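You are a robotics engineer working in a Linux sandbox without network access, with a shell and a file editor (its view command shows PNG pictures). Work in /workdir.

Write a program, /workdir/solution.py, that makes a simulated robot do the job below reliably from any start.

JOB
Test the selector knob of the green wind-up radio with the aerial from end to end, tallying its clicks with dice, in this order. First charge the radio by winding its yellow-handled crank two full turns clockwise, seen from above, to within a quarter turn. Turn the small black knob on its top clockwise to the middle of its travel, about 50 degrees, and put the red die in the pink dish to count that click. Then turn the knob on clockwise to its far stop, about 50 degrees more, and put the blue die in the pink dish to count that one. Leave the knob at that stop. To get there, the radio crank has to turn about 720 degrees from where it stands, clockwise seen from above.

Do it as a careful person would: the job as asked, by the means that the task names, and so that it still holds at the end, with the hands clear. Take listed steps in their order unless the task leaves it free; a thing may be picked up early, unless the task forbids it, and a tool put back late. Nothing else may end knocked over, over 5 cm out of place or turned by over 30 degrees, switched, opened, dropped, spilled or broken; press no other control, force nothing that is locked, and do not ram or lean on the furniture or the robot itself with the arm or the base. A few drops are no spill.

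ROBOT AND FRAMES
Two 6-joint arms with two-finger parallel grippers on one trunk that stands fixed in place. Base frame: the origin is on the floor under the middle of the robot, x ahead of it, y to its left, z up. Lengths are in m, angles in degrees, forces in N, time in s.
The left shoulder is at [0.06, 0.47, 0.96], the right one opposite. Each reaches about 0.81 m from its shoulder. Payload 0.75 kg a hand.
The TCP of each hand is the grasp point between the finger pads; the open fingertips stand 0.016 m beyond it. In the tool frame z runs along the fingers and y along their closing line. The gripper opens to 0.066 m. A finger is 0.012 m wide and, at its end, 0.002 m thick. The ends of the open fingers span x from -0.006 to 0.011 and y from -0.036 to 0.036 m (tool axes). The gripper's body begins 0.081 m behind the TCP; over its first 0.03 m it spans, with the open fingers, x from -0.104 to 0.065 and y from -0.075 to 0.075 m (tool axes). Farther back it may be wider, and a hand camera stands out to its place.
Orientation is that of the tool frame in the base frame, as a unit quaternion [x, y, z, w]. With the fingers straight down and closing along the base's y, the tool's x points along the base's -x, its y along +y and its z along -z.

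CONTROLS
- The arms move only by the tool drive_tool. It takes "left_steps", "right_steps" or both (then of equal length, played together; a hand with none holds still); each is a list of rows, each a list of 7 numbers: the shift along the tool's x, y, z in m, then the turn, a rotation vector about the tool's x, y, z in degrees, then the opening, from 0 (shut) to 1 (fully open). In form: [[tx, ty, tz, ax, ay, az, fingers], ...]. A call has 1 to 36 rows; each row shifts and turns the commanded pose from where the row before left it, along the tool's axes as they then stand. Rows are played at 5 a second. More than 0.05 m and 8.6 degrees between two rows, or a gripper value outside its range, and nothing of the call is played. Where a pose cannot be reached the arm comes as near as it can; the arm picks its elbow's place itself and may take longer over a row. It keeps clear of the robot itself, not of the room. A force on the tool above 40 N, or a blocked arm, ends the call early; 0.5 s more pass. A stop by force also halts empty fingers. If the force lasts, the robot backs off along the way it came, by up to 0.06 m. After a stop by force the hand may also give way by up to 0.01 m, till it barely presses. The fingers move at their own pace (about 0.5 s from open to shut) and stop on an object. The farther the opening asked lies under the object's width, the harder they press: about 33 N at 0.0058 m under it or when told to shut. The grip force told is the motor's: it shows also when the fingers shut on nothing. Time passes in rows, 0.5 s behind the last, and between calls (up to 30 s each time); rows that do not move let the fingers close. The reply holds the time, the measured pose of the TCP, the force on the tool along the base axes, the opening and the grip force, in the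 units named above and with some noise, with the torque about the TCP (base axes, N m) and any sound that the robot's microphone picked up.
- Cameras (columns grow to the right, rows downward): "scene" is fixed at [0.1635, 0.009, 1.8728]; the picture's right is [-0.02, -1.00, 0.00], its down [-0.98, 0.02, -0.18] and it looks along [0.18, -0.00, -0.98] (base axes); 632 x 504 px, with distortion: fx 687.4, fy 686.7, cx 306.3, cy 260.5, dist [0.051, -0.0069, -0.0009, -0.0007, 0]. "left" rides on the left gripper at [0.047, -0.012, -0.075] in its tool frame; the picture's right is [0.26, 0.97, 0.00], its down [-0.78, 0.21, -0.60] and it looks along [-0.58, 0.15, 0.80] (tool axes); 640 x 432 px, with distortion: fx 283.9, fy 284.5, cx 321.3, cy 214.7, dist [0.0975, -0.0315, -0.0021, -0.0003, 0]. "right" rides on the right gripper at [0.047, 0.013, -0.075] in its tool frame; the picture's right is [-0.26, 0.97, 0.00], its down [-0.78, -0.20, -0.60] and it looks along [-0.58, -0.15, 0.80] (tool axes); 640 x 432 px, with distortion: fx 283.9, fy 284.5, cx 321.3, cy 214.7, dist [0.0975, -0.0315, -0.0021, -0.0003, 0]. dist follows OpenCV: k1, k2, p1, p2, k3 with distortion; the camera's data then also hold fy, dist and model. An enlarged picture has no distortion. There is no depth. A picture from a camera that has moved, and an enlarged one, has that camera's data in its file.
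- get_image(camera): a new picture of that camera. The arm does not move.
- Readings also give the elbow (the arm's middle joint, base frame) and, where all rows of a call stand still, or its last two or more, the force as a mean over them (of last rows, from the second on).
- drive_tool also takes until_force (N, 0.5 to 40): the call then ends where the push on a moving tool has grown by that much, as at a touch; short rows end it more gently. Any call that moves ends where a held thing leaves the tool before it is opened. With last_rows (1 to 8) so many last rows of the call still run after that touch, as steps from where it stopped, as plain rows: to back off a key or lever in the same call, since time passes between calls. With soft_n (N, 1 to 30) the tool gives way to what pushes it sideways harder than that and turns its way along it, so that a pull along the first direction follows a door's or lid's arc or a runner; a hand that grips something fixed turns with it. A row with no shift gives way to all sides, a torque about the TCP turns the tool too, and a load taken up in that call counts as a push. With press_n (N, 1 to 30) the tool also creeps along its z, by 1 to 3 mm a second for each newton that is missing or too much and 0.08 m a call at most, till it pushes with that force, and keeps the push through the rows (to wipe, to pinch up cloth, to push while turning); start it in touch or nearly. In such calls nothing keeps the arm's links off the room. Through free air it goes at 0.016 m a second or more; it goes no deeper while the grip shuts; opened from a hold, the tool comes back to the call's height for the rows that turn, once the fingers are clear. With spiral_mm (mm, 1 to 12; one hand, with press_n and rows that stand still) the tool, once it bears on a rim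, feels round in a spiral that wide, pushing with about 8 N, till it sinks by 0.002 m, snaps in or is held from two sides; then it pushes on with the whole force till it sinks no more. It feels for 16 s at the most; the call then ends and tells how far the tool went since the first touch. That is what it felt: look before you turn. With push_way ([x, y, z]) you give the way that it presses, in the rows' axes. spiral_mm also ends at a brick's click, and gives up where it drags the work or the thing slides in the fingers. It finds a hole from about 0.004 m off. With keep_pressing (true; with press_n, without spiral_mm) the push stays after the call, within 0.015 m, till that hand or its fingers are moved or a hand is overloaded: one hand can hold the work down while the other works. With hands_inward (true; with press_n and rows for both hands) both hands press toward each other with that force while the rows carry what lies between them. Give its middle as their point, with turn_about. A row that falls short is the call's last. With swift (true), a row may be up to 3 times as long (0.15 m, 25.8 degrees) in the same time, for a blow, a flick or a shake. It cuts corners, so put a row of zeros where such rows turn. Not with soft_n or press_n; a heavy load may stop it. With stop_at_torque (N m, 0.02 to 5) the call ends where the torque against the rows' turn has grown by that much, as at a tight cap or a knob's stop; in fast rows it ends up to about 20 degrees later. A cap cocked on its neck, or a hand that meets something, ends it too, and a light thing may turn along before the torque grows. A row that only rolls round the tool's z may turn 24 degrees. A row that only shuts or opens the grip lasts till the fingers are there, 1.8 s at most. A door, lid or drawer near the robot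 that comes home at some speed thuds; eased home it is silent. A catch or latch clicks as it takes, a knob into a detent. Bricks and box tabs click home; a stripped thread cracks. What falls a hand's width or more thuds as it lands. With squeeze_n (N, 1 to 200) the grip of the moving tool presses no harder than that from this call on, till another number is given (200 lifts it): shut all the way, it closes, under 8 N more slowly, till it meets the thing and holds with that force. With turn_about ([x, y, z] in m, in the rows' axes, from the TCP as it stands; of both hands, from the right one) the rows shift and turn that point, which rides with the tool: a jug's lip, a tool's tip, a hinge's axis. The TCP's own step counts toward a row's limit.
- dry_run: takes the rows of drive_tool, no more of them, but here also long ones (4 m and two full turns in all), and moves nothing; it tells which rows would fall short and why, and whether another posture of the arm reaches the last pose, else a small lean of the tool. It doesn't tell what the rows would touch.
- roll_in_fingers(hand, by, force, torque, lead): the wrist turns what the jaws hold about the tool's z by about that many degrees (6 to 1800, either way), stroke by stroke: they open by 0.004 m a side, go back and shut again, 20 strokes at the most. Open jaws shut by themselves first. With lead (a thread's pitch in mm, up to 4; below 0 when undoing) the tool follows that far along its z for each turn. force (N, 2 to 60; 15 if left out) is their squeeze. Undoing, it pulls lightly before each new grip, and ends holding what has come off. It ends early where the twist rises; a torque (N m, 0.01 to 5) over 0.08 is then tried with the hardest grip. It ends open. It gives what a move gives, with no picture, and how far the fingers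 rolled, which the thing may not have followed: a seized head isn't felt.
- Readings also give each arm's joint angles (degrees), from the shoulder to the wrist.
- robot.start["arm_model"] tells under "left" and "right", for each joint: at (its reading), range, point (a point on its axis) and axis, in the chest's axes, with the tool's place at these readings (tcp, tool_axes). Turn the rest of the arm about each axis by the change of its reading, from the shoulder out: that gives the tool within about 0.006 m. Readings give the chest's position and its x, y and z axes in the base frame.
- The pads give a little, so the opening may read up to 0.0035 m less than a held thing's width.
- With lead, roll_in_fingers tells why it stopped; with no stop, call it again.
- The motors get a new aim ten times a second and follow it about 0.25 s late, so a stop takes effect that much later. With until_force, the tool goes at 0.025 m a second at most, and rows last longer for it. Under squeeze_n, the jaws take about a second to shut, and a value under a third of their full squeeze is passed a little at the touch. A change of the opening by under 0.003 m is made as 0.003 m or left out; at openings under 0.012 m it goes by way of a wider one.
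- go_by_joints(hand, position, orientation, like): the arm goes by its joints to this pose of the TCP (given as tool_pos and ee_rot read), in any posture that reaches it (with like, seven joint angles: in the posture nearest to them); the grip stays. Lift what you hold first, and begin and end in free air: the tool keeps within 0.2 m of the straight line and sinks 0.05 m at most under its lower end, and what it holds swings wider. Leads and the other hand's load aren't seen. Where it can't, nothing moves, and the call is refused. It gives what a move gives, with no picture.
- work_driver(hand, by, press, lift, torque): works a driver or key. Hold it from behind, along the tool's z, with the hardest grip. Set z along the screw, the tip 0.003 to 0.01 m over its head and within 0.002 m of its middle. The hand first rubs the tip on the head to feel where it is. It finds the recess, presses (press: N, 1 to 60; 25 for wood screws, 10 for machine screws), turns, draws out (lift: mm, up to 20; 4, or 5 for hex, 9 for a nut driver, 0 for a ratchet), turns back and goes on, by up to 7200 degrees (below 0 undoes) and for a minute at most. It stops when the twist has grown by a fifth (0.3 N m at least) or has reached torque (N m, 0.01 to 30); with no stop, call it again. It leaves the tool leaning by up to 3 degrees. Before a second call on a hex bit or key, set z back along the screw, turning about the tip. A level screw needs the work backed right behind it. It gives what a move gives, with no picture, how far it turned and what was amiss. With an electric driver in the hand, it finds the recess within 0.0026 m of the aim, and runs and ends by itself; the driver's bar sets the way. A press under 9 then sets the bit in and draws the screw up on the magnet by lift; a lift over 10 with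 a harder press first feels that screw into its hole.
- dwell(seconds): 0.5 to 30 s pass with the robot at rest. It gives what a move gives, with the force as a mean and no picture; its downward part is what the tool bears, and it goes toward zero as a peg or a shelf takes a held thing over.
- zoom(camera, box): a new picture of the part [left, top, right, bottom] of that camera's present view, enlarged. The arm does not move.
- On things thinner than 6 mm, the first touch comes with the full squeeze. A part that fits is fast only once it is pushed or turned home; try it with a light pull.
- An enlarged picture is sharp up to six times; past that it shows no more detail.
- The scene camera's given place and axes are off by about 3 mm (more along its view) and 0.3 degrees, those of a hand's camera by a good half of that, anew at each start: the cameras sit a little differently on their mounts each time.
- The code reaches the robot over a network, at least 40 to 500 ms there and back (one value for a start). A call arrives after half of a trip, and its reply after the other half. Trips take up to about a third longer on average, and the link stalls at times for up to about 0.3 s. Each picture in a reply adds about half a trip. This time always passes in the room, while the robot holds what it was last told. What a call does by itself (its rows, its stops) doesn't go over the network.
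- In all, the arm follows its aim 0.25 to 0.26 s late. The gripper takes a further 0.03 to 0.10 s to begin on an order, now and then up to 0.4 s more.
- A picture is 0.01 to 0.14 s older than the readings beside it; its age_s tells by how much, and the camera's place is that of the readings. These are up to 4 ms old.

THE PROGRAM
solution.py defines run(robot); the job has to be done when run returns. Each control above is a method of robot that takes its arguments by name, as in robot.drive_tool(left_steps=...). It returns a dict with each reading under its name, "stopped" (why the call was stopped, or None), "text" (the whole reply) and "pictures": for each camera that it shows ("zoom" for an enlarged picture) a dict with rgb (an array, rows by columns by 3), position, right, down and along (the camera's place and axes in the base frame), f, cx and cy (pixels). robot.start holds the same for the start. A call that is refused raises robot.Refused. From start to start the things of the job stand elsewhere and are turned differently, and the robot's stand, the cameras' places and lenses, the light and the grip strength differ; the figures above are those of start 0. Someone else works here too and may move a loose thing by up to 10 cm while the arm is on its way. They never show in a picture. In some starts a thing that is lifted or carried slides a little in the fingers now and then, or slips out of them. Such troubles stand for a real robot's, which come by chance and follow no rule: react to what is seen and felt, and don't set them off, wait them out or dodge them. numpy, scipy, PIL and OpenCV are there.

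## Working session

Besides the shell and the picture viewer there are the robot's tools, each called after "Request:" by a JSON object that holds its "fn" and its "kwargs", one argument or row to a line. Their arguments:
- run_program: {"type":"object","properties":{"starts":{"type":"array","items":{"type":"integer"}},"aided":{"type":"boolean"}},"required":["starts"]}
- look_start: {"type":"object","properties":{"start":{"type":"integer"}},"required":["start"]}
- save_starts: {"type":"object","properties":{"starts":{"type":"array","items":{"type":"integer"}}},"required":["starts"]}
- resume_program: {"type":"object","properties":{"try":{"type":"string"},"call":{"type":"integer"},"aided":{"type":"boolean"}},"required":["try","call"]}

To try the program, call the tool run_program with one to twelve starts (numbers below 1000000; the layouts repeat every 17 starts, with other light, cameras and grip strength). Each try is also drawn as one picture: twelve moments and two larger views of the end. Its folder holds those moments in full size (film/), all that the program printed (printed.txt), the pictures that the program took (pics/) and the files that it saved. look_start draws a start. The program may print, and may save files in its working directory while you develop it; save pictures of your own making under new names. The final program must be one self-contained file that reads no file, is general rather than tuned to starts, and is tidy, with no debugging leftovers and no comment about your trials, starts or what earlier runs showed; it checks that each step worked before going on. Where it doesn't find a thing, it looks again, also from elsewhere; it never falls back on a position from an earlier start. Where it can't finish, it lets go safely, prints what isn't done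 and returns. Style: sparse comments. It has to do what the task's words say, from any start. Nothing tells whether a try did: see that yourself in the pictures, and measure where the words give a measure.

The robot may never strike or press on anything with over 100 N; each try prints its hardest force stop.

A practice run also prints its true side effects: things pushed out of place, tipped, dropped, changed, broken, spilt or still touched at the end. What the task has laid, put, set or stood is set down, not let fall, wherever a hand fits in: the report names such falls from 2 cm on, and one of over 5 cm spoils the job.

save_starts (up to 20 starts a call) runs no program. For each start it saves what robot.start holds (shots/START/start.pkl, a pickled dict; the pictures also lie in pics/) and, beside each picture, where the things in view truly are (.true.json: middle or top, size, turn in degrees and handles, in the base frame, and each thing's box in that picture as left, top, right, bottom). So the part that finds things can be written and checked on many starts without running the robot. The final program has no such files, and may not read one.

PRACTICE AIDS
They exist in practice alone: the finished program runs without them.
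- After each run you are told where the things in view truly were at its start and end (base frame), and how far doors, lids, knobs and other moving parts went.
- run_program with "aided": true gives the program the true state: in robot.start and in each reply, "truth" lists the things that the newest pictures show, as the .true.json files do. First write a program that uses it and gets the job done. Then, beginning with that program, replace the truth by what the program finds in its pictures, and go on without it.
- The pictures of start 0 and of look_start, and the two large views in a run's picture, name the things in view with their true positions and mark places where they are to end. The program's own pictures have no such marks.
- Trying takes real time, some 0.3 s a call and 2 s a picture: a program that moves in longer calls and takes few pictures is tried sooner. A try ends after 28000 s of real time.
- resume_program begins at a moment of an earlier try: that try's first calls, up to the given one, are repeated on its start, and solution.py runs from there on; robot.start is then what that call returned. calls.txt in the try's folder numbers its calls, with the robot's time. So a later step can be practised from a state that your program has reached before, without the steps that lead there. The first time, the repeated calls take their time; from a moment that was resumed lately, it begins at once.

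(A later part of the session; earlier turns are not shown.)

View /workdir/dev/m0.png

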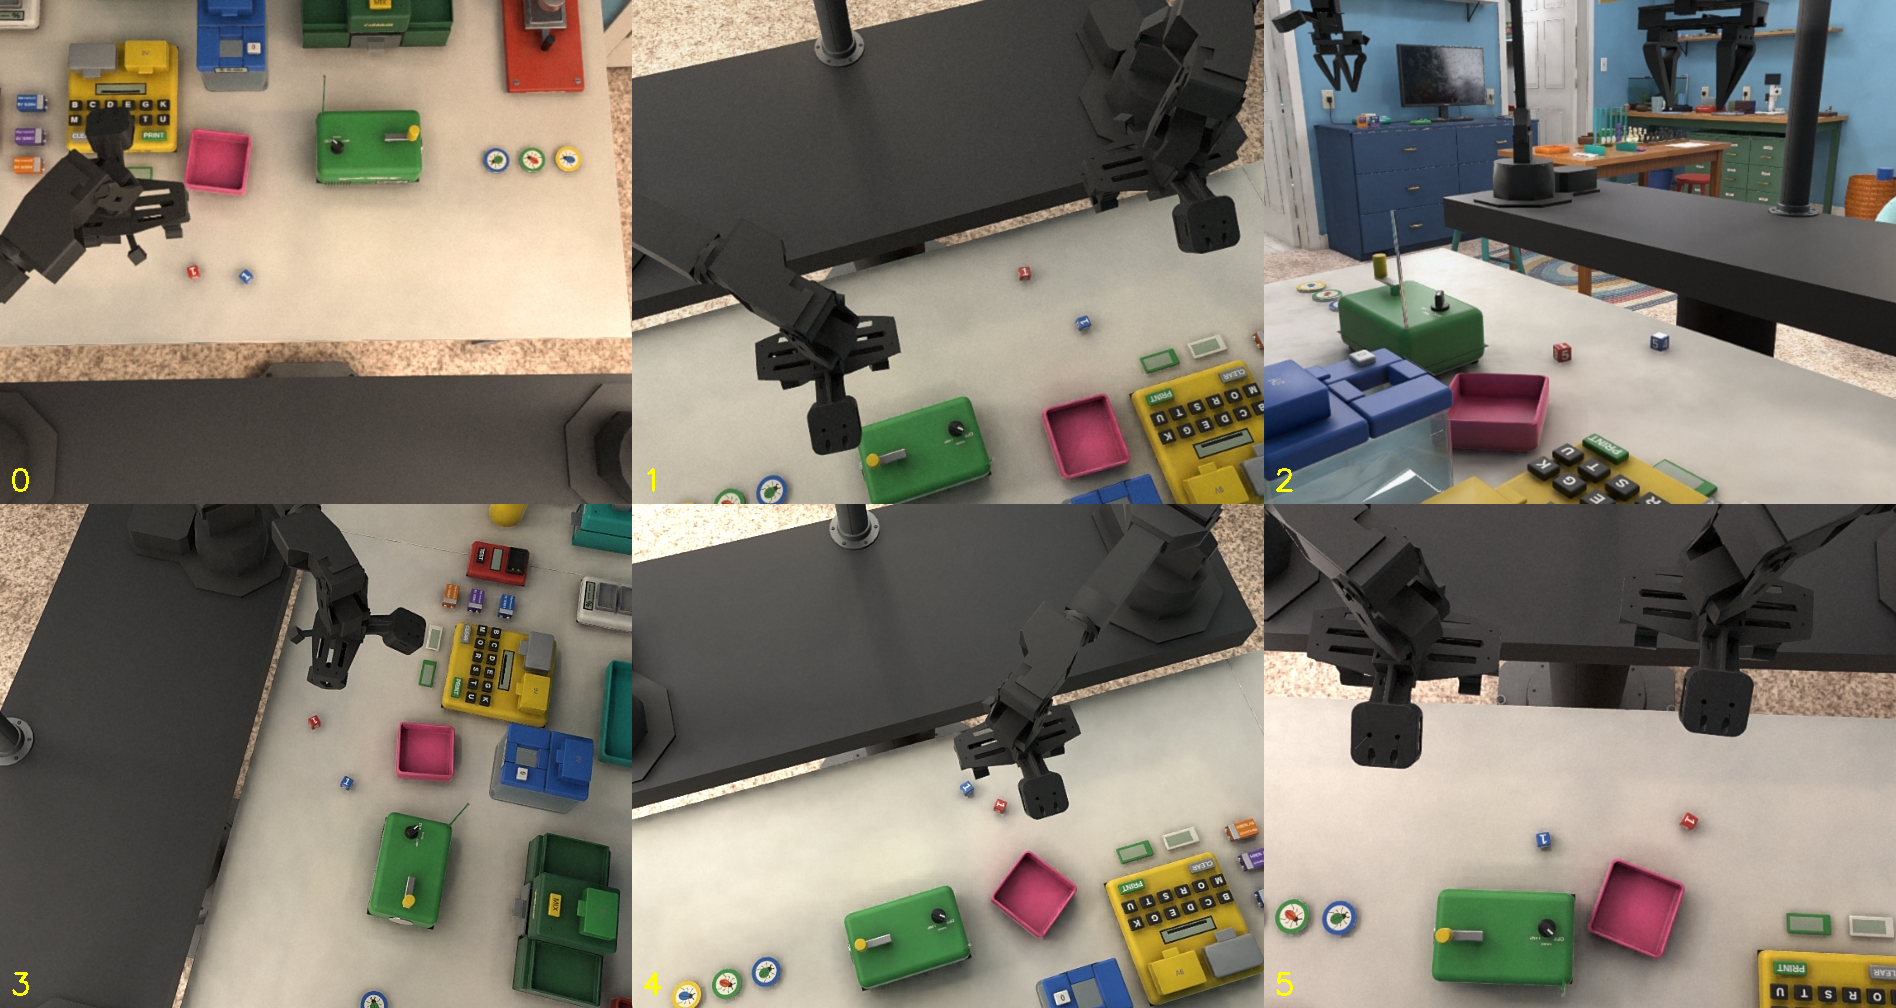

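View /workdir/dev/m1.png

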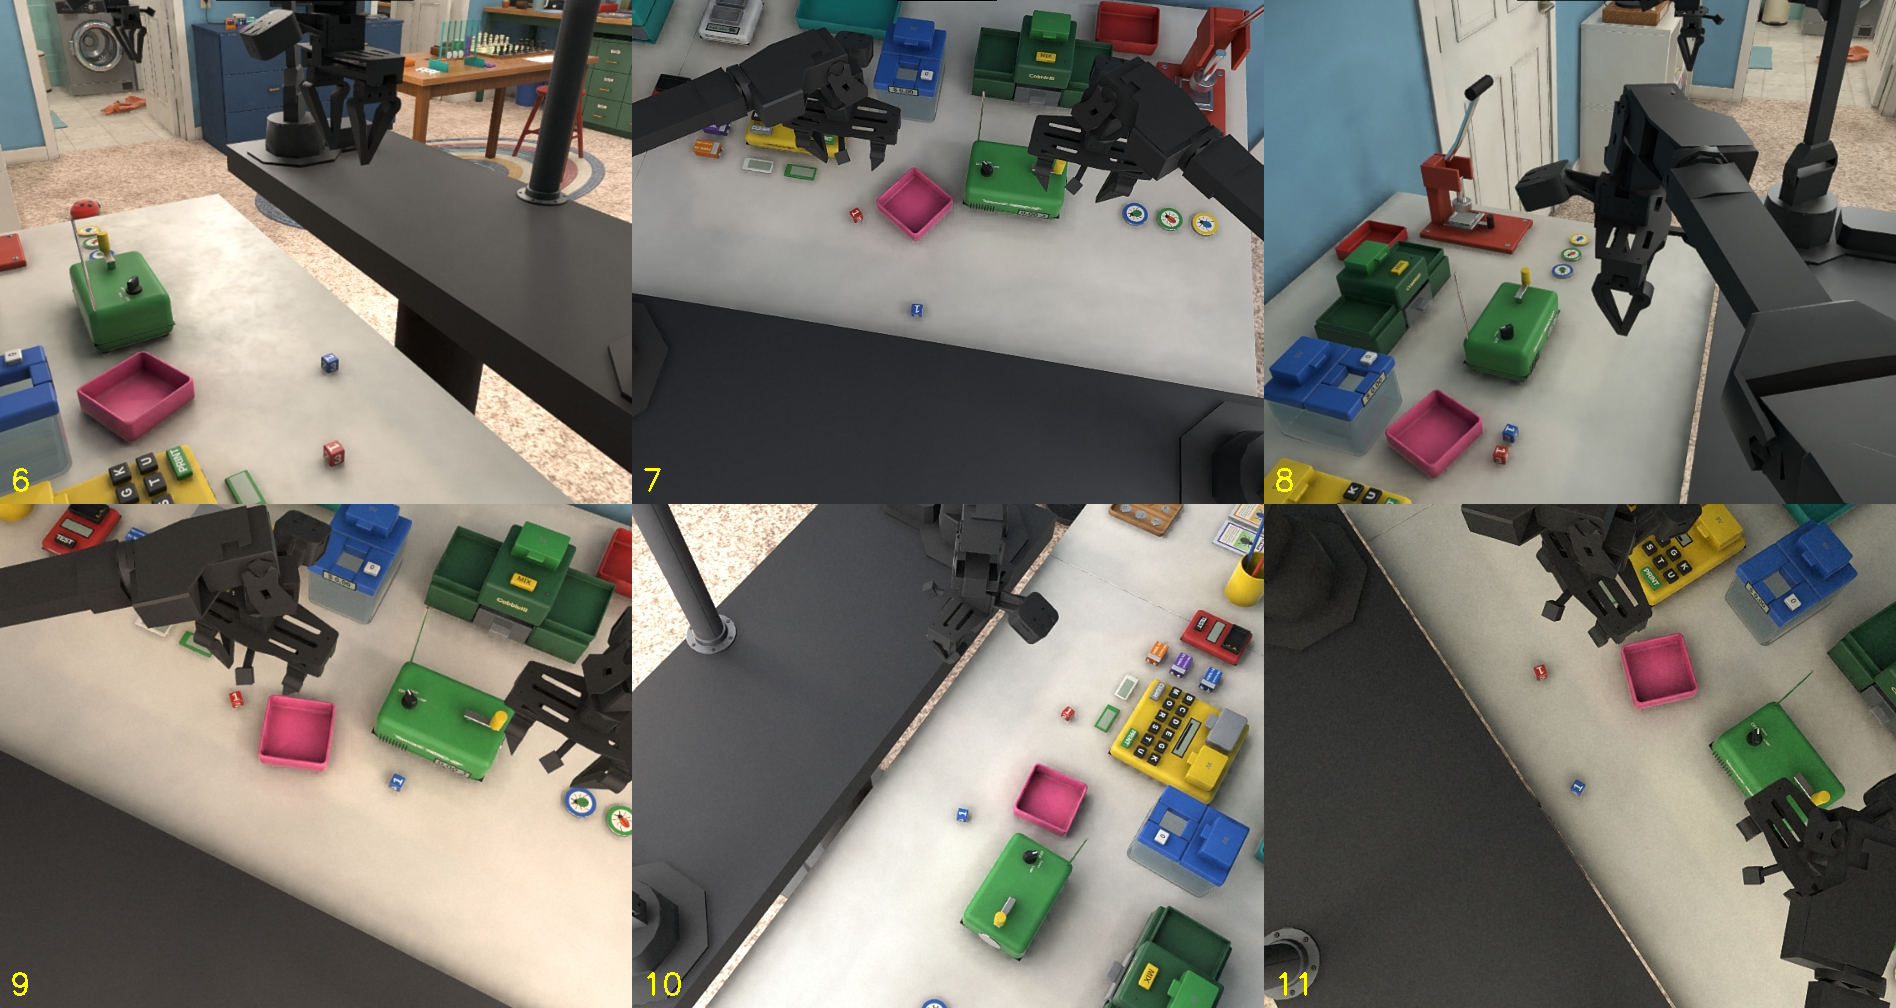

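View /workdir/dev/m2.png

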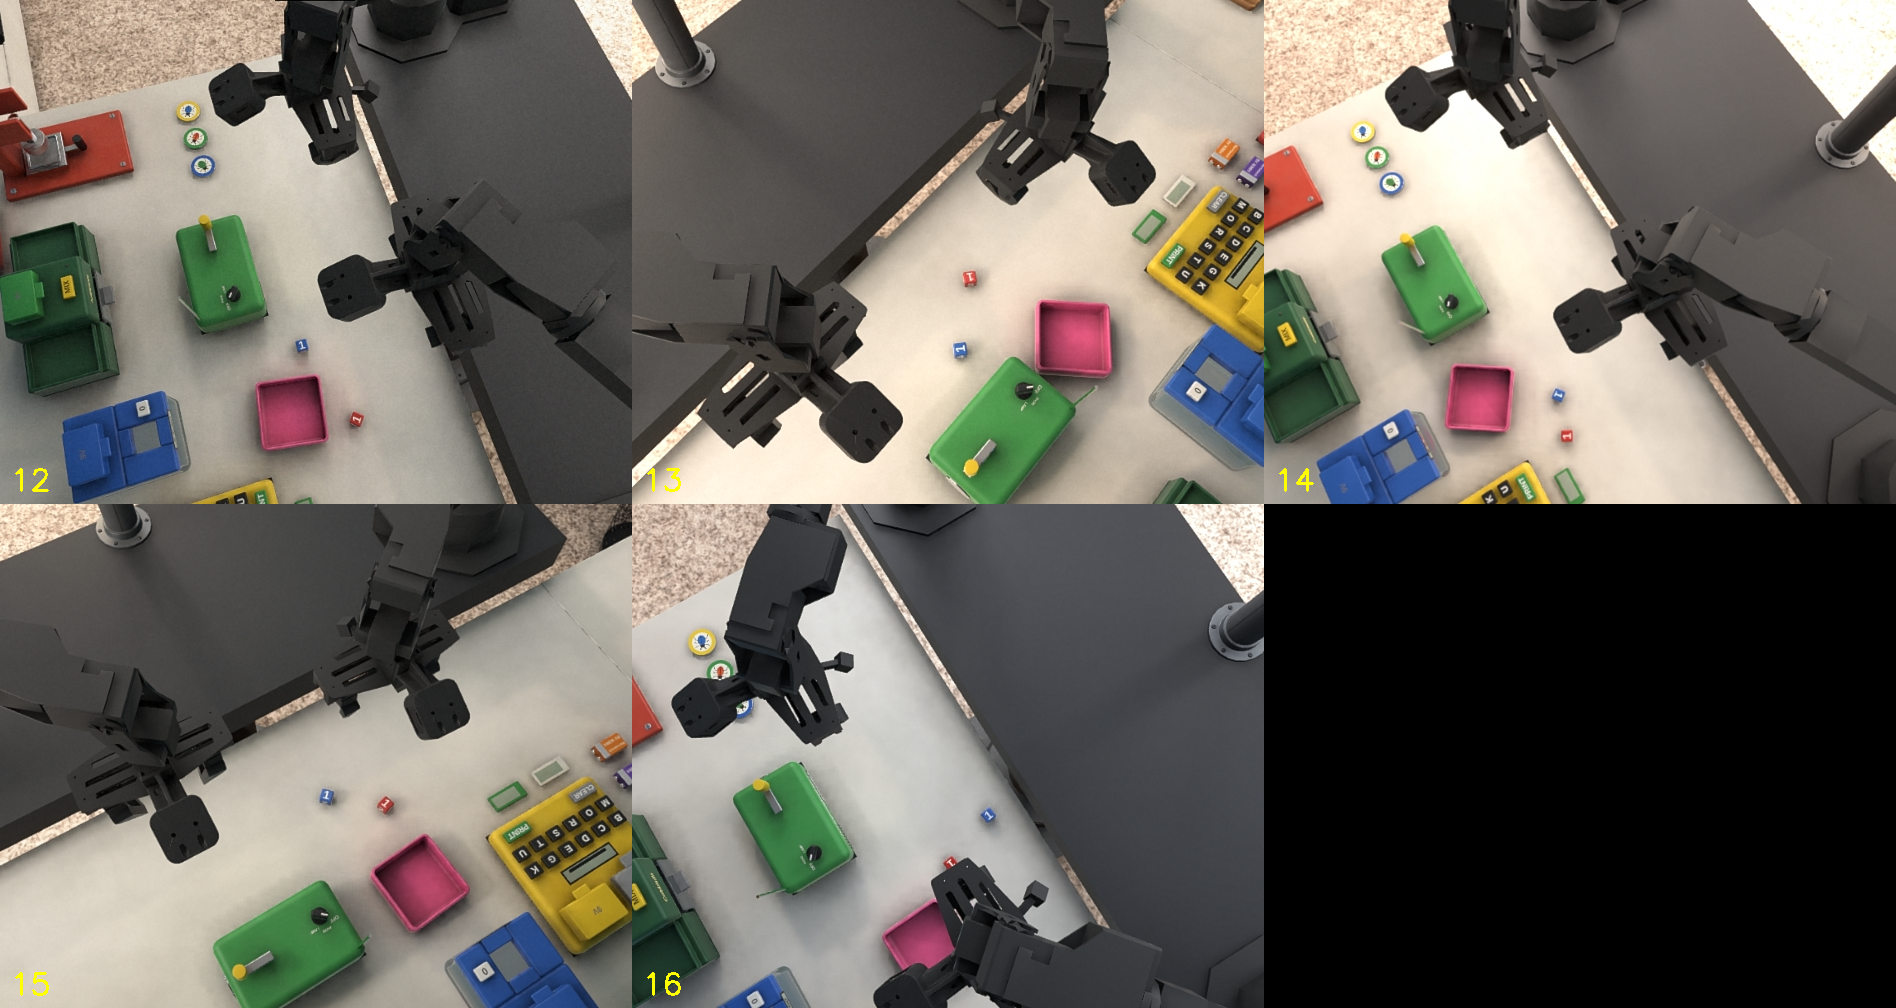

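```bash
cd /workdir; cat > solution.py <<'E'
import numpy as np, json, pickle
def run(robot):
    r = robot.get_image(camera='scene')
    print(r['text']); print(r.keys(), r['pictures'].keys())
    print(json.dumps([t for t in robot.start['truth'] if 'radio' in t['name']]) if isinstance(robot.start['truth'], list) else str(robot.start['truth'])[:1500])
    for t in robot.start['truth']:
        if 'radio' in t['name'] and 'box' in t:
            b = t['box']; c = [(b[0]+b[2])/2, (b[1]+b[3])/2]
            h = 52 if t['name'] != 'wind-up radio' else 105
            r = robot.zoom(camera='scene', box=[int(c[0]-h), int(c[1]-h*.8), int(c[0]+h), int(c[1]+h*.8)])
            print(t['name'], r['text'], {k: (v if k != 'rgb' else v.shape) for k, v in r['pictures']['zoom'].items()})
    r = robot.drive_tool(right_steps=[[0,0,-0.01,0,0,0,1]])
    print(r['text']); print(r.keys(), r['pictures'].keys())
    r = robot.dry_run(right_steps=[[-0.2,0.6,0.2,0,0,0,1]])
    print(r['text']); print(r.keys())
E
```

```text
(no output)
```

Request:
{"fn": "run_program", "kwargs": {
  "starts": [2,5],
  "aided": true
}}

```text
start 2: the program ran to its end; ended at 1 s after 3 calls; force stops 0; side effects: none; picture: runs/002_start2/film.png
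truly, at the start (base frame, m): radio crank middle [0.55, -0.155, 0.843], turned to 0.0 degrees (shut 0.0, open 360.0); wind-up radio mode dial middle [0.538, -0.048, 0.829], turned to 0.0 degrees (shut 0.0, open 100.0); number die middle [0.426, 0.041, 0.759], turned -17.0 degrees; sweet dish middle [0.576, 0.103, 0.765], turned 131.0 degrees; number die middle [0.315, 0.103, 0.759], turned -88.0 degrees; tag printer print button middle [0.574, 0.252, 0.788], slid to -0.0 (shut 0.0, open 0.003); plastic drawer tag middle [0.52, 0.29, 0.753], turned -90.0 degrees; wind-up radio middle [0.55, -0.1, 0.85], turned -90.0 degrees
truly, at the end (base frame, m): radio crank middle [0.55, -0.155, 0.843], turned to 0.0 degrees (shut 0.0, open 360.0); wind-up radio mode dial middle [0.538, -0.048, 0.829], turned to 0.0 degrees (shut 0.0, open 100.0); number die middle [0.426, 0.041, 0.759], turned -17.0 degrees; sweet dish middle [0.576, 0.103, 0.765], turned 131.0 degrees; number die middle [0.315, 0.103, 0.759], turned -88.0 degrees; tag printer print button middle [0.574, 0.252, 0.788], slid to -0.0 (shut 0.0, open 0.003); plastic drawer tag middle [0.52, 0.29, 0.753], turned -90.0 degrees; wind-up radio middle [0.55, -0.1, 0.85], turned -90.0 degrees
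truly, parts that move: radio crank turns from 0 (shut) to 360 (open) degrees: 0 at the start, 0 to 0 on the way, 0 at the end; wind-up radio mode dial turns from 0 (shut) to 100 (open) degrees: 0 at the start, 0 to 0 on the way, 0 at the end; tag printer print button slides from 0 (shut) to 3 (open) mm: -0 at the start, -0 to -0 on the way, -0 at the end
taken
dict_keys(['stopped', 'text', 'taken', 'truth', 'pictures']) dict_keys(['scene'])
[{"name": "radio crank", "centre": [0.55, -0.155, 0.843], "handles": [[0.55, -0.165, 0.853]], "moves": "turns", "axis": [0.0, 0.0, -1.0], "pivot": [0.55, -0.13, 0.82], "now": 0.0, "shut_open": [0.0, 360.0]}, {"name": "wind-up radio mode dial", "centre": [0.538, -0.048, 0.829], "handles": [[0.538, -0.048, 0.834]], "moves": "turns", "axis": [0.0, 0.0, -1.0], "pivot": [0.538, -0.048, 0.82], "now": 0.0, "shut_open": [0.0, 100.0]}, {"name": "wind-up radio", "centre": [0.55, -0.1, 0.85], "size": [0.17, 0.11, 0.2], "yaw": -90.0, "tilt": 0, "foot_top_z": [0.75, 0.95]}]
time_s: 1.0
left_tool_pos: [0.2695, 0.1079, 1.0606]
left_ee_rot: [0.0, 1.0, 0.006, -0.003]
left_contact_force: [-3.1, 3.5, -3.1]
left_ft_torque: [-0.14, -0.17, 0.02]
left_gripper_width: 0.066
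left_finger_force: 0.0
left_joint angles: [59.9, 12.3, 0.0, 73.9, 0.1, 94.7, 59.8]
left_elbow: [0.1209, 0.364, 1.24]
right_tool_pos: [0.315, -0.7295, 1.075]
right_ee_rot: [0.0, 1.0, 0.014, -0.013]
right_contact_force: [-7.7, 8.3, -8.3]
right_ft_torque: [-0.34, -0.24, -0.03]
right_gripper_width: 0.066
right_finger_force: 0.0
right_joint angles: [-45.5, 2.4, 0.0, 84.3, 0.0, 95.5, -45.6]
right_elbow: [0.1109, -0.522, 1.2571]
right joints allow a turn about the tool's z of: [220.0, -130.0]
chest position: [0.0001, 0.0001, 0.9601]
chest axes: [[1.0, 0.0, 0.0], [0.0, 1.0, 0.0], [0.0, 0.0, 1.0]]
dict_keys(['stopped', 'text', 'time_s', 'left_tool_pos', 'left_ee_rot', 'left_contact_force', 'left_ft_torque', 'left_gripper_width', 'left_finger_force', 'left_joint angles', 'left_elbow', 'right_tool_pos', 'right_ee_rot', 'right_contact_force', 'right_ft_torque', 'right_gripper_width', 'right_finger_force', 'right_joint angles', 'right_elbow', "right joints allow a turn about the tool's z of", 'chest position', 'chest axes', 'truth', 'pictures']) dict_keys([])
every row is in reach
dict_keys(['stopped', 'text', 'every row is in reach', 'truth', 'pictures'])

start 5: the program ran to its end; ended at 2 s after 3 calls; force stops 0; side effects: none; picture: runs/002_start5/film.png
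truly, at the start (base frame, m): radio crank middle [0.55, -0.155, 0.843], turned to 0.0 degrees (shut 0.0, open 360.0); wind-up radio mode dial middle [0.538, -0.048, 0.829], turned to 0.0 degrees (shut 0.0, open 100.0); number die middle [0.393, 0.134, 0.759], turned -31.0 degrees; sweet dish middle [0.509, 0.064, 0.765], turned 71.0 degrees; number die middle [0.425, -0.06, 0.759], turned -79.0 degrees; wind-up radio middle [0.55, -0.1, 0.85], turned -90.0 degrees; badge blank middle [0.535, -0.32, 0.753], turned 22.0 degrees; badge blank middle [0.535, -0.38, 0.753], turned -34.0 degrees; tag printer print button middle [0.574, 0.252, 0.788], slid to -0.0 (shut 0.0, open 0.003); plastic drawer tag middle [0.52, 0.29, 0.753], turned -90.0 degrees
truly, at the end (base frame, m): radio crank middle [0.55, -0.155, 0.843], turned to 0.0 degrees (shut 0.0, open 360.0); wind-up radio mode dial middle [0.538, -0.048, 0.829], turned to 0.0 degrees (shut 0.0, open 100.0); number die middle [0.393, 0.134, 0.759], turned -31.0 degrees; sweet dish middle [0.509, 0.064, 0.765], turned 71.0 degrees; number die middle [0.425, -0.06, 0.759], turned -79.0 degrees; wind-up radio middle [0.55, -0.1, 0.85], turned -90.0 degrees; badge blank middle [0.535, -0.32, 0.753], turned 22.0 degrees; badge blank middle [0.535, -0.38, 0.753], turned -34.0 degrees; tag printer print button middle [0.574, 0.252, 0.788], slid to -0.0 (shut 0.0, open 0.003); plastic drawer tag middle [0.52, 0.29, 0.753], turned -90.0 degrees
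truly, parts that move: radio crank turns from 0 (shut) to 360 (open) degrees: 0 at the start, 0 to 0 on the way, 0 at the end; wind-up radio mode dial turns from 0 (shut) to 100 (open) degrees: 0 at the start, 0 to 0 on the way, 0 at the end; tag printer print button slides from 0 (shut) to 3 (open) mm: -0 at the start, -0 to -0 on the way, -0 at the end
taken
dict_keys(['stopped', 'text', 'taken', 'truth', 'pictures']) dict_keys(['scene'])
[{"name": "radio crank", "centre": [0.55, -0.155, 0.843], "handles": [[0.55, -0.165, 0.853]], "moves": "turns", "axis": [0.0, 0.0, -1.0], "pivot": [0.55, -0.13, 0.82], "now": 0.0, "shut_open": [0.0, 360.0]}, {"name": "wind-up radio mode dial", "centre": [0.538, -0.048, 0.829], "handles": [[0.538, -0.048, 0.834]], "moves": "turns", "axis": [0.0, 0.0, -1.0], "pivot": [0.538, -0.048, 0.82], "now": 0.0, "shut_open": [0.0, 100.0]}, {"name": "wind-up radio", "centre": [0.55, -0.1, 0.85], "size": [0.17, 0.11, 0.2], "yaw": -90.0, "tilt": 0, "foot_top_z": [0.75, 0.95]}]
time_s: 1.2
left_tool_pos: [0.2767, 0.0864, 1.0681]
left_ee_rot: [0.0, 1.0, 0.006, -0.004]
left_contact_force: [-2.5, 4.0, -3.4]
left_ft_torque: [-0.25, -0.17, 0.01]
left_gripper_width: 0.0659
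left_finger_force: 0.0
left_joint angles: [60.5, 17.4, 0.0, 65.1, 0.1, 98.4, 60.5]
left_elbow: [0.1321, 0.342, 1.228]
right_tool_pos: [0.3105, -0.1692, 1.0566]
right_ee_rot: [-0.001, 1.0, -0.005, -0.007]
right_contact_force: [-5.4, -6.4, -9.1]
right_ft_torque: [0.34, -0.24, 0.04]
right_gripper_width: 0.0659
right_finger_force: 0.1
right_joint angles: [50.1, 6.9, 0.0, 82.0, 0.2, 92.1, 50.0]
right_elbow: [0.1211, -0.3969, 1.2511]
right joints allow a turn about the tool's z of: [120.0, -220.0]
chest position: [0.0001, -0.0001, 0.96]
chest axes: [[1.0, 0.0, 0.0], [0.0, 1.0, 0.0], [0.0, 0.0, 1.0]]
dict_keys(['stopped', 'text', 'time_s', 'left_tool_pos', 'left_ee_rot', 'left_contact_force', 'left_ft_torque', 'left_gripper_width', 'left_finger_force', 'left_joint angles', 'left_elbow', 'right_tool_pos', 'right_ee_rot', 'right_contact_force', 'right_ft_torque', 'right_gripper_width', 'right_finger_force', 'right_joint angles', 'right_elbow', "right joints allow a turn about the tool's z of", 'chest position', 'chest axes', 'truth', 'pictures']) dict_keys([])
right hand would fall short: row 1 (row 1: the arm is stretched; short by 0.489 m and 0.0 degrees; no clear posture reaches the last pose from here)
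dict_keys(['stopped', 'text', 'right hand would fall short', 'truth', 'pictures'])
```

```bash
cd /workdir; cat > dev/lib.py <<'E'
import numpy as np, cv2, json, pickle
from scipy.spatial.transform import Rotation as Rot
np.set_printoptions(precision=4, suppress=True, linewidth=160)

def project(p, X):
    X = np.atleast_2d(X) - p['position']
    z = X @ p['along']; x = X @ p['right'] / z; y = X @ p['down'] / z
    k1, k2, p1, p2, k3 = p.get('dist', np.zeros(5))
    r2 = x*x + y*y; g = 1 + k1*r2 + k2*r2**2 + k3*r2**3
    xd = x*g + 2*p1*x*y + p2*(r2 + 2*x*x); yd = y*g + p1*(r2 + 2*y*y) + 2*p2*x*y
    return np.c_[p['f']*xd + p['cx'], p.get('fy', p['f'])*yd + p['cy']]

def tool_R(az, tilt, roll=0):
    R0 = np.diag([-1., 1, -1])
    return (Rot.from_euler('z', az, degrees=True) * Rot.from_euler('y', -tilt, degrees=True)).as_matrix() @ R0 @ Rot.from_euler('z', roll, degrees=True).as_matrix()

def pose(r, h):
    return np.array(r[h+'_tool_pos']), Rot.from_quat(r[h+'_ee_rot']).as_matrix()

def rows_to(p0, R0, p1, R1, g, step=0.03, turn=7):
    rv = Rot.from_matrix(R0.T @ R1).as_rotvec(degrees=True)
    n = int(max(1, np.ceil(np.linalg.norm(p1-p0)/step), np.ceil(np.linalg.norm(rv)/turn)))
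    rows = []; R = R0
    for i in range(n):
        rows.append([*(R.T @ (p1-p0)/n), *(rv/n), g]); R = R @ Rot.from_rotvec(rv/n, degrees=True).as_matrix()
    return [[float(v) for v in r] for r in rows]
E
cat > dev/e1.py <<'E'
def run(robot):
    T = {t['name']: t for t in robot.start['truth']}
    knob = np.array(T['wind-up radio mode dial']['centre']); crank = np.array(T['radio crank']['handles'][0])
    p = robot.start['pictures']['scene']
    for X, h in ((knob, 52), (crank, 52), ((knob+crank)/2+[0,0,.02], 120)):
        c = project(p, X)[0]
        r = robot.zoom(camera='scene', box=[int(c[0]-h), int(c[1]-h*.8), int(c[0]+h), int(c[1]+h*.8)])
        print(r['text'], {k: (v if k != 'rgb' else v.shape) for k, v in r['pictures']['zoom'].items()})
    r = robot.start
    cp, cR = pose(r, 'right')
    def go(P, R, g=1):
        nonlocal cp, cR
        rows = rows_to(cp, cR, P, R, g)
        for i in range(0, len(rows), 36):
            r = robot.drive_tool(right_steps=rows[i:i+36])
        cp, cR = P, R
        q, Q = pose(r, 'right')
        print('err', q-P, Rot.from_matrix(R.T@Q).as_rotvec(degrees=True), r['right_joint angles'], r['right_contact_force'], r['stopped'], r['time_s'])
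        return r
    R = tool_R(40, 30)
    go(crank - R[:,2]*0.12+[0,0,.05], R)
    for i in range(3): go(cp, cR)
    robot.get_image(camera='right')
    go(crank - R[:,2]*0.06, R)
    robot.get_image(camera='right')
    go(knob - R[:,2]*0.09, R)
    robot.get_image(camera='right')
    go(knob - R[:,2]*0.04, R)
    robot.get_image(camera='right')
    r = robot.zoom(camera='right', box=[200,100,440,280])
    print(r['text'], {k: (v if k != 'rgb' else v.shape) for k, v in r['pictures']['zoom'].items()})
    go(cp, cR, 0);go(cp, cR, 0)
    robot.get_image(camera='right')
    robot.get_image(camera='scene')
E
cat dev/lib.py dev/e1.py > solution.py
```

```text
(no output)
```

Request:
{"fn": "run_program", "kwargs": {
  "starts": [2],
  "aided": true
}}

```text
start 2: the program ran to its end; ended at 14 s after 19 calls; force stops 0; side effects: none; picture: runs/003_start2/film.png
truly, at the start (base frame, m): radio crank middle [0.55, -0.155, 0.843], turned to 0.0 degrees (shut 0.0, open 360.0); wind-up radio mode dial middle [0.538, -0.048, 0.829], turned to 0.0 degrees (shut 0.0, open 100.0); number die middle [0.426, 0.041, 0.759], turned -17.0 degrees; sweet dish middle [0.576, 0.103, 0.765], turned 131.0 degrees; number die middle [0.315, 0.103, 0.759], turned -88.0 degrees; tag printer print button middle [0.574, 0.252, 0.788], slid to -0.0 (shut 0.0, open 0.003); plastic drawer tag middle [0.52, 0.29, 0.753], turned -90.0 degrees; wind-up radio middle [0.55, -0.1, 0.85], turned -90.0 degrees
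truly, at the end (base frame, m): radio crank middle [0.55, -0.155, 0.843], turned to 0.0 degrees (shut 0.0, open 360.0); wind-up radio mode dial middle [0.538, -0.048, 0.829], turned to 0.0 degrees (shut 0.0, open 100.0); number die middle [0.426, 0.041, 0.759], turned -17.0 degrees; sweet dish middle [0.576, 0.103, 0.765], turned 131.0 degrees; number die middle [0.315, 0.103, 0.759], turned -88.0 degrees; wind-up radio middle [0.55, -0.1, 0.85], turned -90.0 degrees; counting coin bank zero button middle [0.695, 0.083, 0.851], slid to -0.0 (shut 0.0, open 0.003); badge blank middle [0.535, -0.32, 0.753], turned 22.0 degrees; counting coin bank middle [0.735, 0.12, 0.805], turned -90.0 degrees; shuffler drawer middle [0.789, -0.12, 0.764], slid to 0.0 (shut 0.0, open 0.105); card shuffler middle [0.805, -0.12, 0.806], turned -90.0 degrees; counting coin bank battery cover middle [0.773, 0.12, 0.864], turned to -0.0 degrees (shut 0.0, open 110.0); card shuffler battery cover middle [0.827, -0.12, 0.866], turned to -0.0 degrees (shut 0.0, open 110.0); tag printer u button middle [0.602, 0.238, 0.788], slid to -0.0 (shut 0.0, open 0.003); tag printer k button middle [0.628, 0.238, 0.788], slid to -0.0 (shut 0.0, open 0.003); tag printer print button middle [0.574, 0.252, 0.788], slid to -0.0 (shut 0.0, open 0.003)
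truly, parts that move: radio crank turns from 0 (shut) to 360 (open) degrees: 0 at the start, 0 to 0 on the way, 0 at the end; wind-up radio mode dial turns from 0 (shut) to 100 (open) degrees: 0 at the start, 0 to 0 on the way, 0 at the end; tag printer print button slides from 0 (shut) to 3 (open) mm: -0 at the start, -0 to -0 on the way, -0 at the end; card shuffler battery cover turns from 0 (shut) to 110 (open) degrees: -0 at the start, -0 to -0 on the way, -0 at the end; counting coin bank zero button slides from 0 (shut) to 3 (open) mm: -0 at the start, -0 to -0 on the way, -0 at the end; shuffler drawer slides from 0 (shut) to 105 (open) mm: 0 at the start, 0 to 0 on the way, 0 at the end; card shuffler run button slides from 0 (shut) to 3 (open) mm: -0 at the start, -0 to -0 on the way, -0 at the end; press ram slides from -1 (shut) to 22 (open) mm: 0 at the start, 0 to 0 on the way, 0 at the end
6.08 times; it has an f, cx and cy of its own {'position': array([0.9042, 0.554 , 1.0788]), 'right': array([-0.7286,  0.6849,  0.    ]), 'down': array([ 0.1861,  0.198 , -0.9624]), 'along': array([-0.6592, -0.7012, -0.2717]), 'f': 3841.6, 'cx': 1081.4, 'cy': -21.6, 'age_s': 0.091, 'rgb': (504, 632, 3)}
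6.09 times; it has an f, cx and cy of its own {'position': array([0.9042, 0.554 , 1.0788]), 'right': array([-0.7286,  0.6849,  0.    ]), 'down': array([ 0.1861,  0.198 , -0.9624]), 'along': array([-0.6592, -0.7012, -0.2717]), 'f': 3845.5, 'cx': 1443.4, 'cy': 209.4, 'age_s': 0.04, 'rgb': (504, 632, 3)}
2.63 times; it has an f, cx and cy of its own {'position': array([0.9042, 0.554 , 1.0788]), 'right': array([-0.7286,  0.6849,  0.    ]), 'down': array([ 0.1861,  0.198 , -0.9624]), 'along': array([-0.6592, -0.7012, -0.2717]), 'f': 1659.6, 'cx': 730.5, 'cy': 227.1, 'age_s': 0.066, 'rgb': (504, 632, 3)}
err [-0.0031 -0.0052 -0.0059] [ 0.724   1.5596 -0.1297] [28.8, 12.9, 0.0, 89.2, 6.1, 49.9, -14.1] [-13.7, -8.2, -1.8] None 4.9
err [-0.0022 -0.0048 -0.0063] [ 0.6577  1.296  -0.264 ] [28.8, 13.0, 0.0, 89.1, 6.1, 49.8, -14.1] [-13.5, -8.9, -2.9] None 5.7
err [-0.0022 -0.0048 -0.0063] [ 0.6577  1.296  -0.264 ] [28.8, 13.0, 0.0, 89.1, 6.1, 49.8, -14.1] [-13.8, -8.3, -3.6] None 6.5
err [-0.0022 -0.0048 -0.0063] [ 0.6577  1.296  -0.264 ] [28.8, 13.0, 0.0, 89.1, 6.1, 49.8, -14.1] [-13.2, -8.8, -3.3] None 7.3
err [ 0.0011 -0.0044  0.0006] [ 0.8641  0.4817 -0.1369] [29.4, 24.4, 0.0, 91.2, 7.4, 35.5, -15.6] [4.2, 1.4, 6.3] None 8.9
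err [ 0.0002 -0.0074 -0.0083] [ 0.7612  0.9562 -0.3323] [41.5, 32.5, 0.0, 78.6, -2.5, 40.0, 2.9] [-14.3, -13.9, -1.9] None 10.5
err [-0.0019 -0.0082 -0.0097] [ 1.0083  1.562  -0.4695] [41.6, 40.6, 0.0, 72.9, -2.7, 38.2, 3.0] [-14.1, -13.0, 1.1] None 11.7
2.45 times; it has an f, cx and cy of its own {'position': array([ 0.4537, -0.1076,  0.898 ]), 'right': array([-0.4505,  0.8866,  0.1058]), 'down': array([0.4255, 0.109 , 0.8984]), 'along': array([ 0.7849,  0.4497, -0.4263]), 'f': 696.1, 'cx': 322.9, 'cy': 275.9, 'age_s': 0.024, 'rgb': (435, 640, 3)}
err [-0.0007 -0.0067 -0.0093] [ 0.9035  1.2676 -0.3298] [41.6, 40.9, 0.0, 72.4, -2.6, 38.1, 3.0] [-11.6, -9.4, 2.2] None 13.2
err [-0.0007 -0.0067 -0.0093] [ 0.9035  1.2676 -0.3298] [41.6, 40.9, 0.0, 72.4, -2.6, 38.1, 3.0] [-11.2, -10.0, 2.7] None 14.1
```

```bash
cd /workdir; ls runs/003_start2 runs/003_start2/pics; cat runs/003_start2/calls.txt | cut -c1-200; cat > dev/sheet.py <<'E'
import sys,cv2,numpy as np
out=sys.argv[1]; cols=int(sys.argv[2]); w=int(sys.argv[3]); fs=sys.argv[4:]
ims=[]
h=int(w*0.8)
for f in fs:
    im=cv2.imread(f); s=min(w/im.shape[1],h/im.shape[0]); im=cv2.resize(im,None,fx=s,fy=s,interpolation=cv2.INTER_AREA)
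    c=np.zeros((h,w,3),np.uint8); c[:min(h,im.shape[0]),:min(w,im.shape[1])]=im[:h,:w]
    p=f.split('/'); cv2.putText(c,(p[1][:16]+' ' if len(p)>2 else '')+p[-1][:-4],(4,h-6),0,.45,(0,255,255),1); ims.append(c)
while len(ims)%cols: ims.append(ims[0]*0)
cv2.imwrite(out,np.vstack([np.hstack(ims[i:i+cols]) for i in range(0,len(ims),cols)]))
E
python3 dev/sheet.py dev/s.png 3 632 $(ls runs/003_start2/pics/*.png | grep -v 000_ | head -9)
```

```text
runs/003_start2:
calls.txt
film
film.png
pics
printed.txt
solution.py

runs/003_start2/pics:
000_left.json
000_left.png
000_right.json
000_right.png
000_scene.json
000_scene.png
001_zoom.json
001_zoom.png
002_zoom.json
002_zoom.png
003_zoom.json
003_zoom.png
009_right.json
009_right.png
011_right.json
011_right.png
013_right.json
013_right.png
016_right.json
016_right.png
017_zoom.json
017_zoom.png
020_right.json
020_right.png
021_scene.json
021_scene.png
1 0.1 s zoom
2 0.2 s zoom
3 0.4 s zoom
4 4.9 s drive_tool
5 5.7 s drive_tool
6 6.5 s drive_tool
7 7.3 s drive_tool
8 7.5 s get_image
9 8.9 s drive_tool
10 9.0 s get_image
11 10.5 s drive_tool
12 10.6 s get_image
13 11.7 s drive_tool
14 11.8 s get_image
15 12.0 s zoom
16 13.2 s drive_tool
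17 14.1 s drive_tool
18 14.2 s get_image
19 14.3 s get_image
```

View /workdir/dev/s.png

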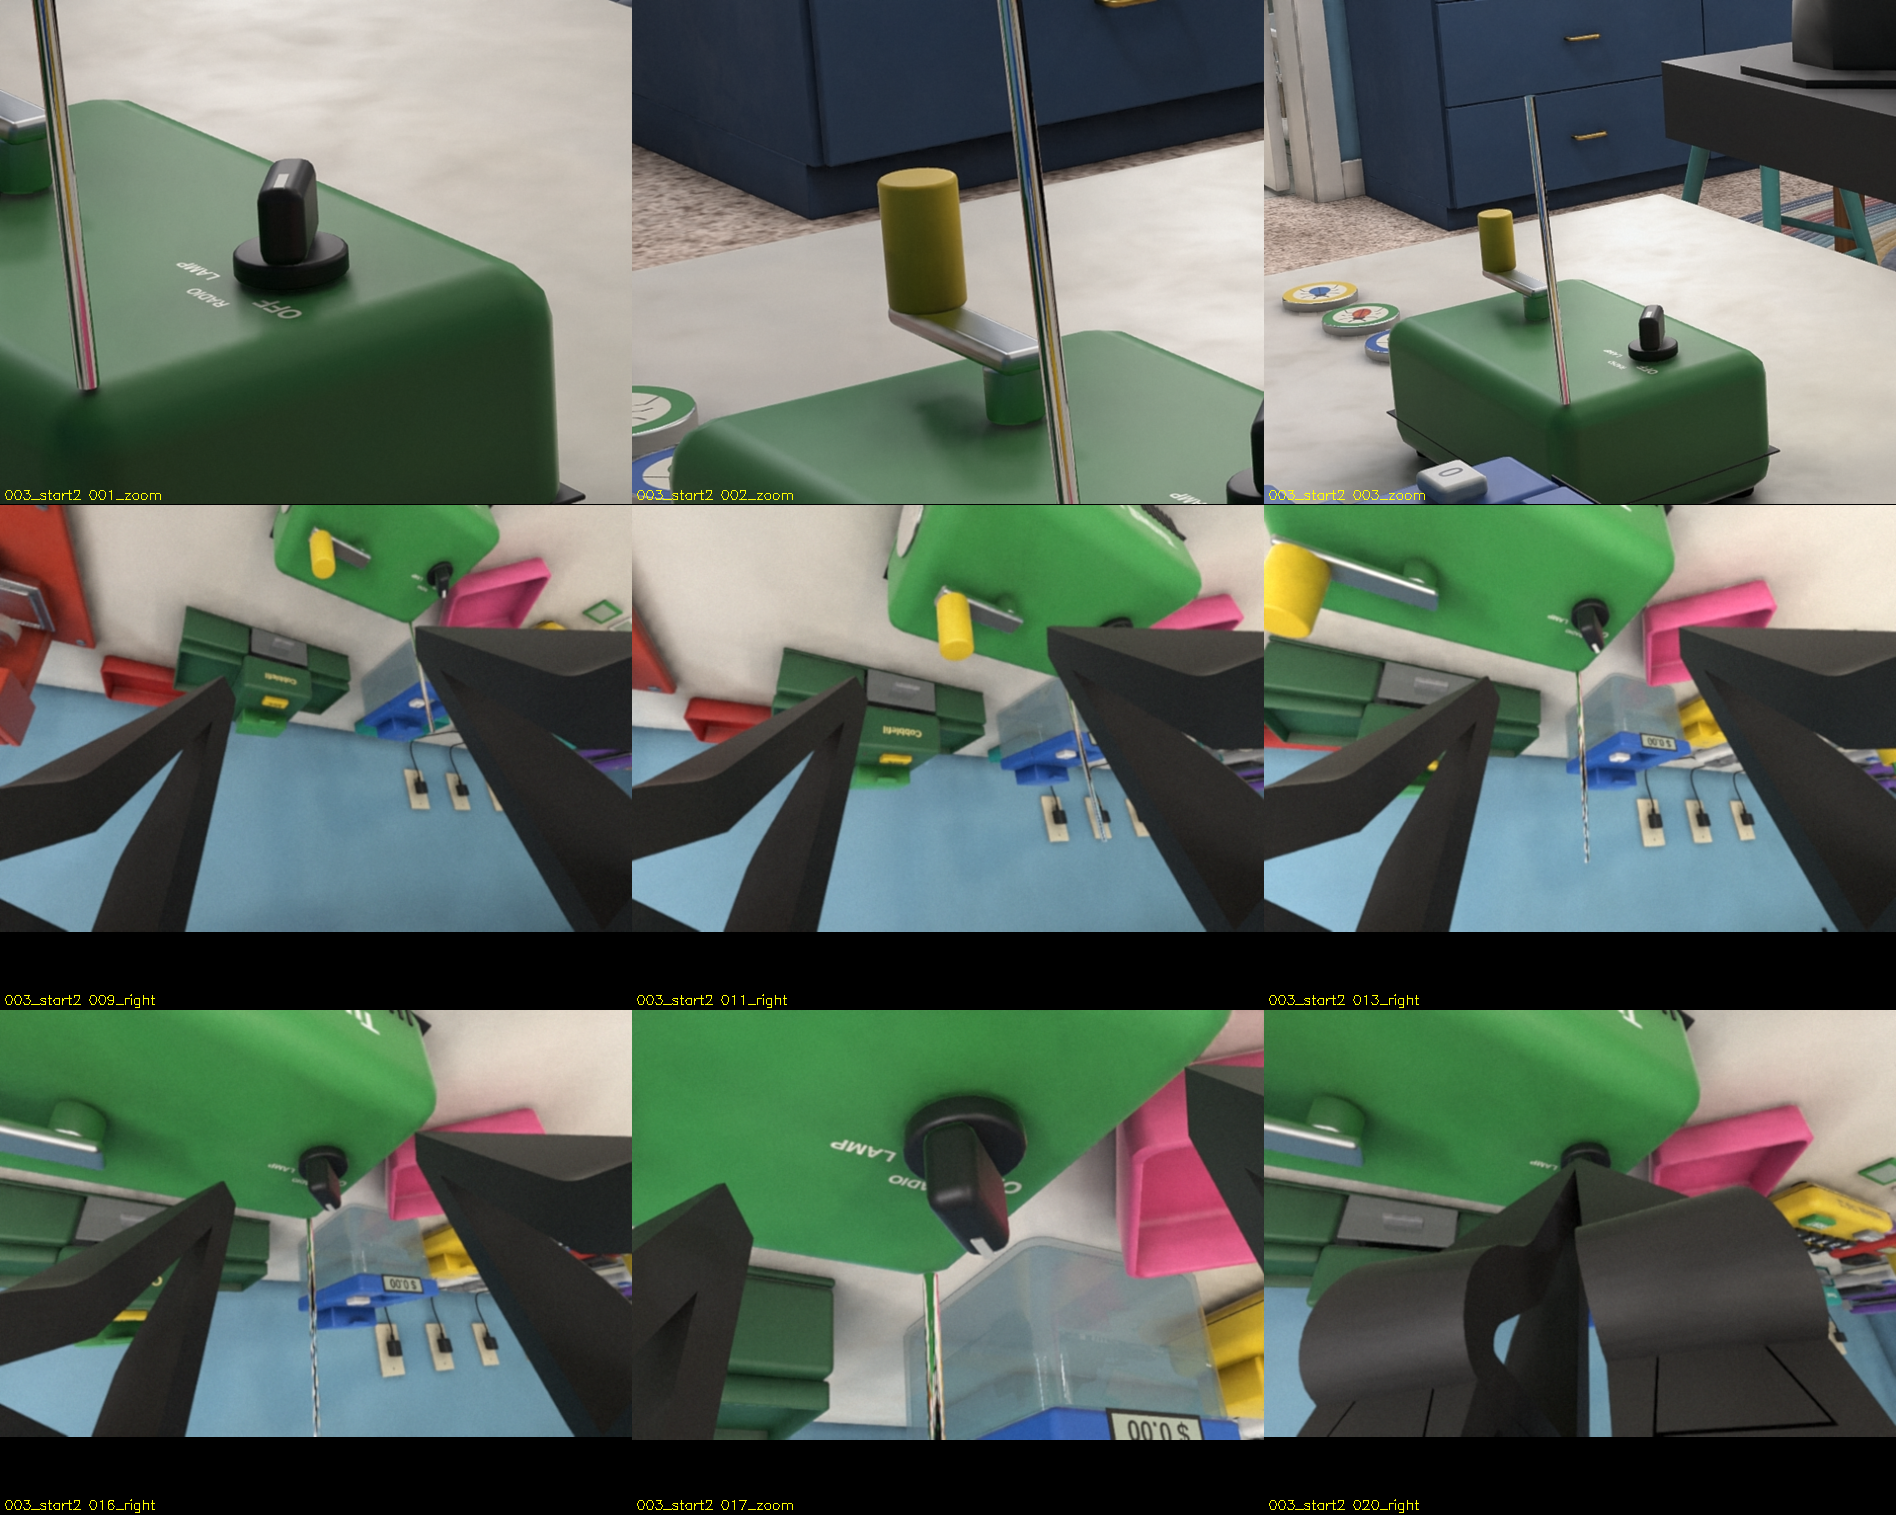

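```bash
cd /workdir; cat > dev/e2.py <<'E'
def run(robot):
    p = robot.start['pictures']['scene']
    r = robot.start
    H='left'
    cp, cR = pose(r, H)
    def go(P, R, g=1, say=True):
        nonlocal cp, cR
        rows = rows_to(cp, cR, P, R, g)
        for i in range(0, len(rows), 36):
            r = robot.drive_tool(**{H+'_steps':rows[i:i+36]})
        cp, cR = P, R
        q, Q = pose(r, H)
        if say: print('err', (q-P)*1000, Rot.from_matrix(R.T@Q).as_rotvec(degrees=True), r[H+'_joint angles'], r[H+'_contact_force'], r['stopped'], r[H+'_gripper_width'])
        return r
    P=np.array([0.42,0.15,0.86])
    view=np.degrees(np.arctan2(*(p['position']-P)[[1,0]]))
    log=[]
    for az,g in ((view,0.5),(view-90,0.5),(view-180,0.0)):
        go(P, tool_R(az,0), g); r=go(P, tool_R(az,0), g)
        c = project(p, P+[0,0,.07])[0]; h=150
        z = robot.zoom(camera='scene', box=[int(c[0]-h), int(c[1]-h*.8), int(c[0]+h), int(c[1]+h*.8)])
        log.append((pose(r,H), r[H+'_gripper_width'], z['pictures']['zoom']))
    pickle.dump(log,open('log.pkl','wb'))
    R=tool_R(-40,20)
    go(P,R)
    for ax in range(3):
        print('axis',ax)
        for d in (4,8,12,8,4,0,-4,-8,-4,0):
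            go(P+np.eye(3)[ax]*d/1000,R)
E
cat dev/lib.py dev/e2.py > solution.py
```

```text
(no output)
```

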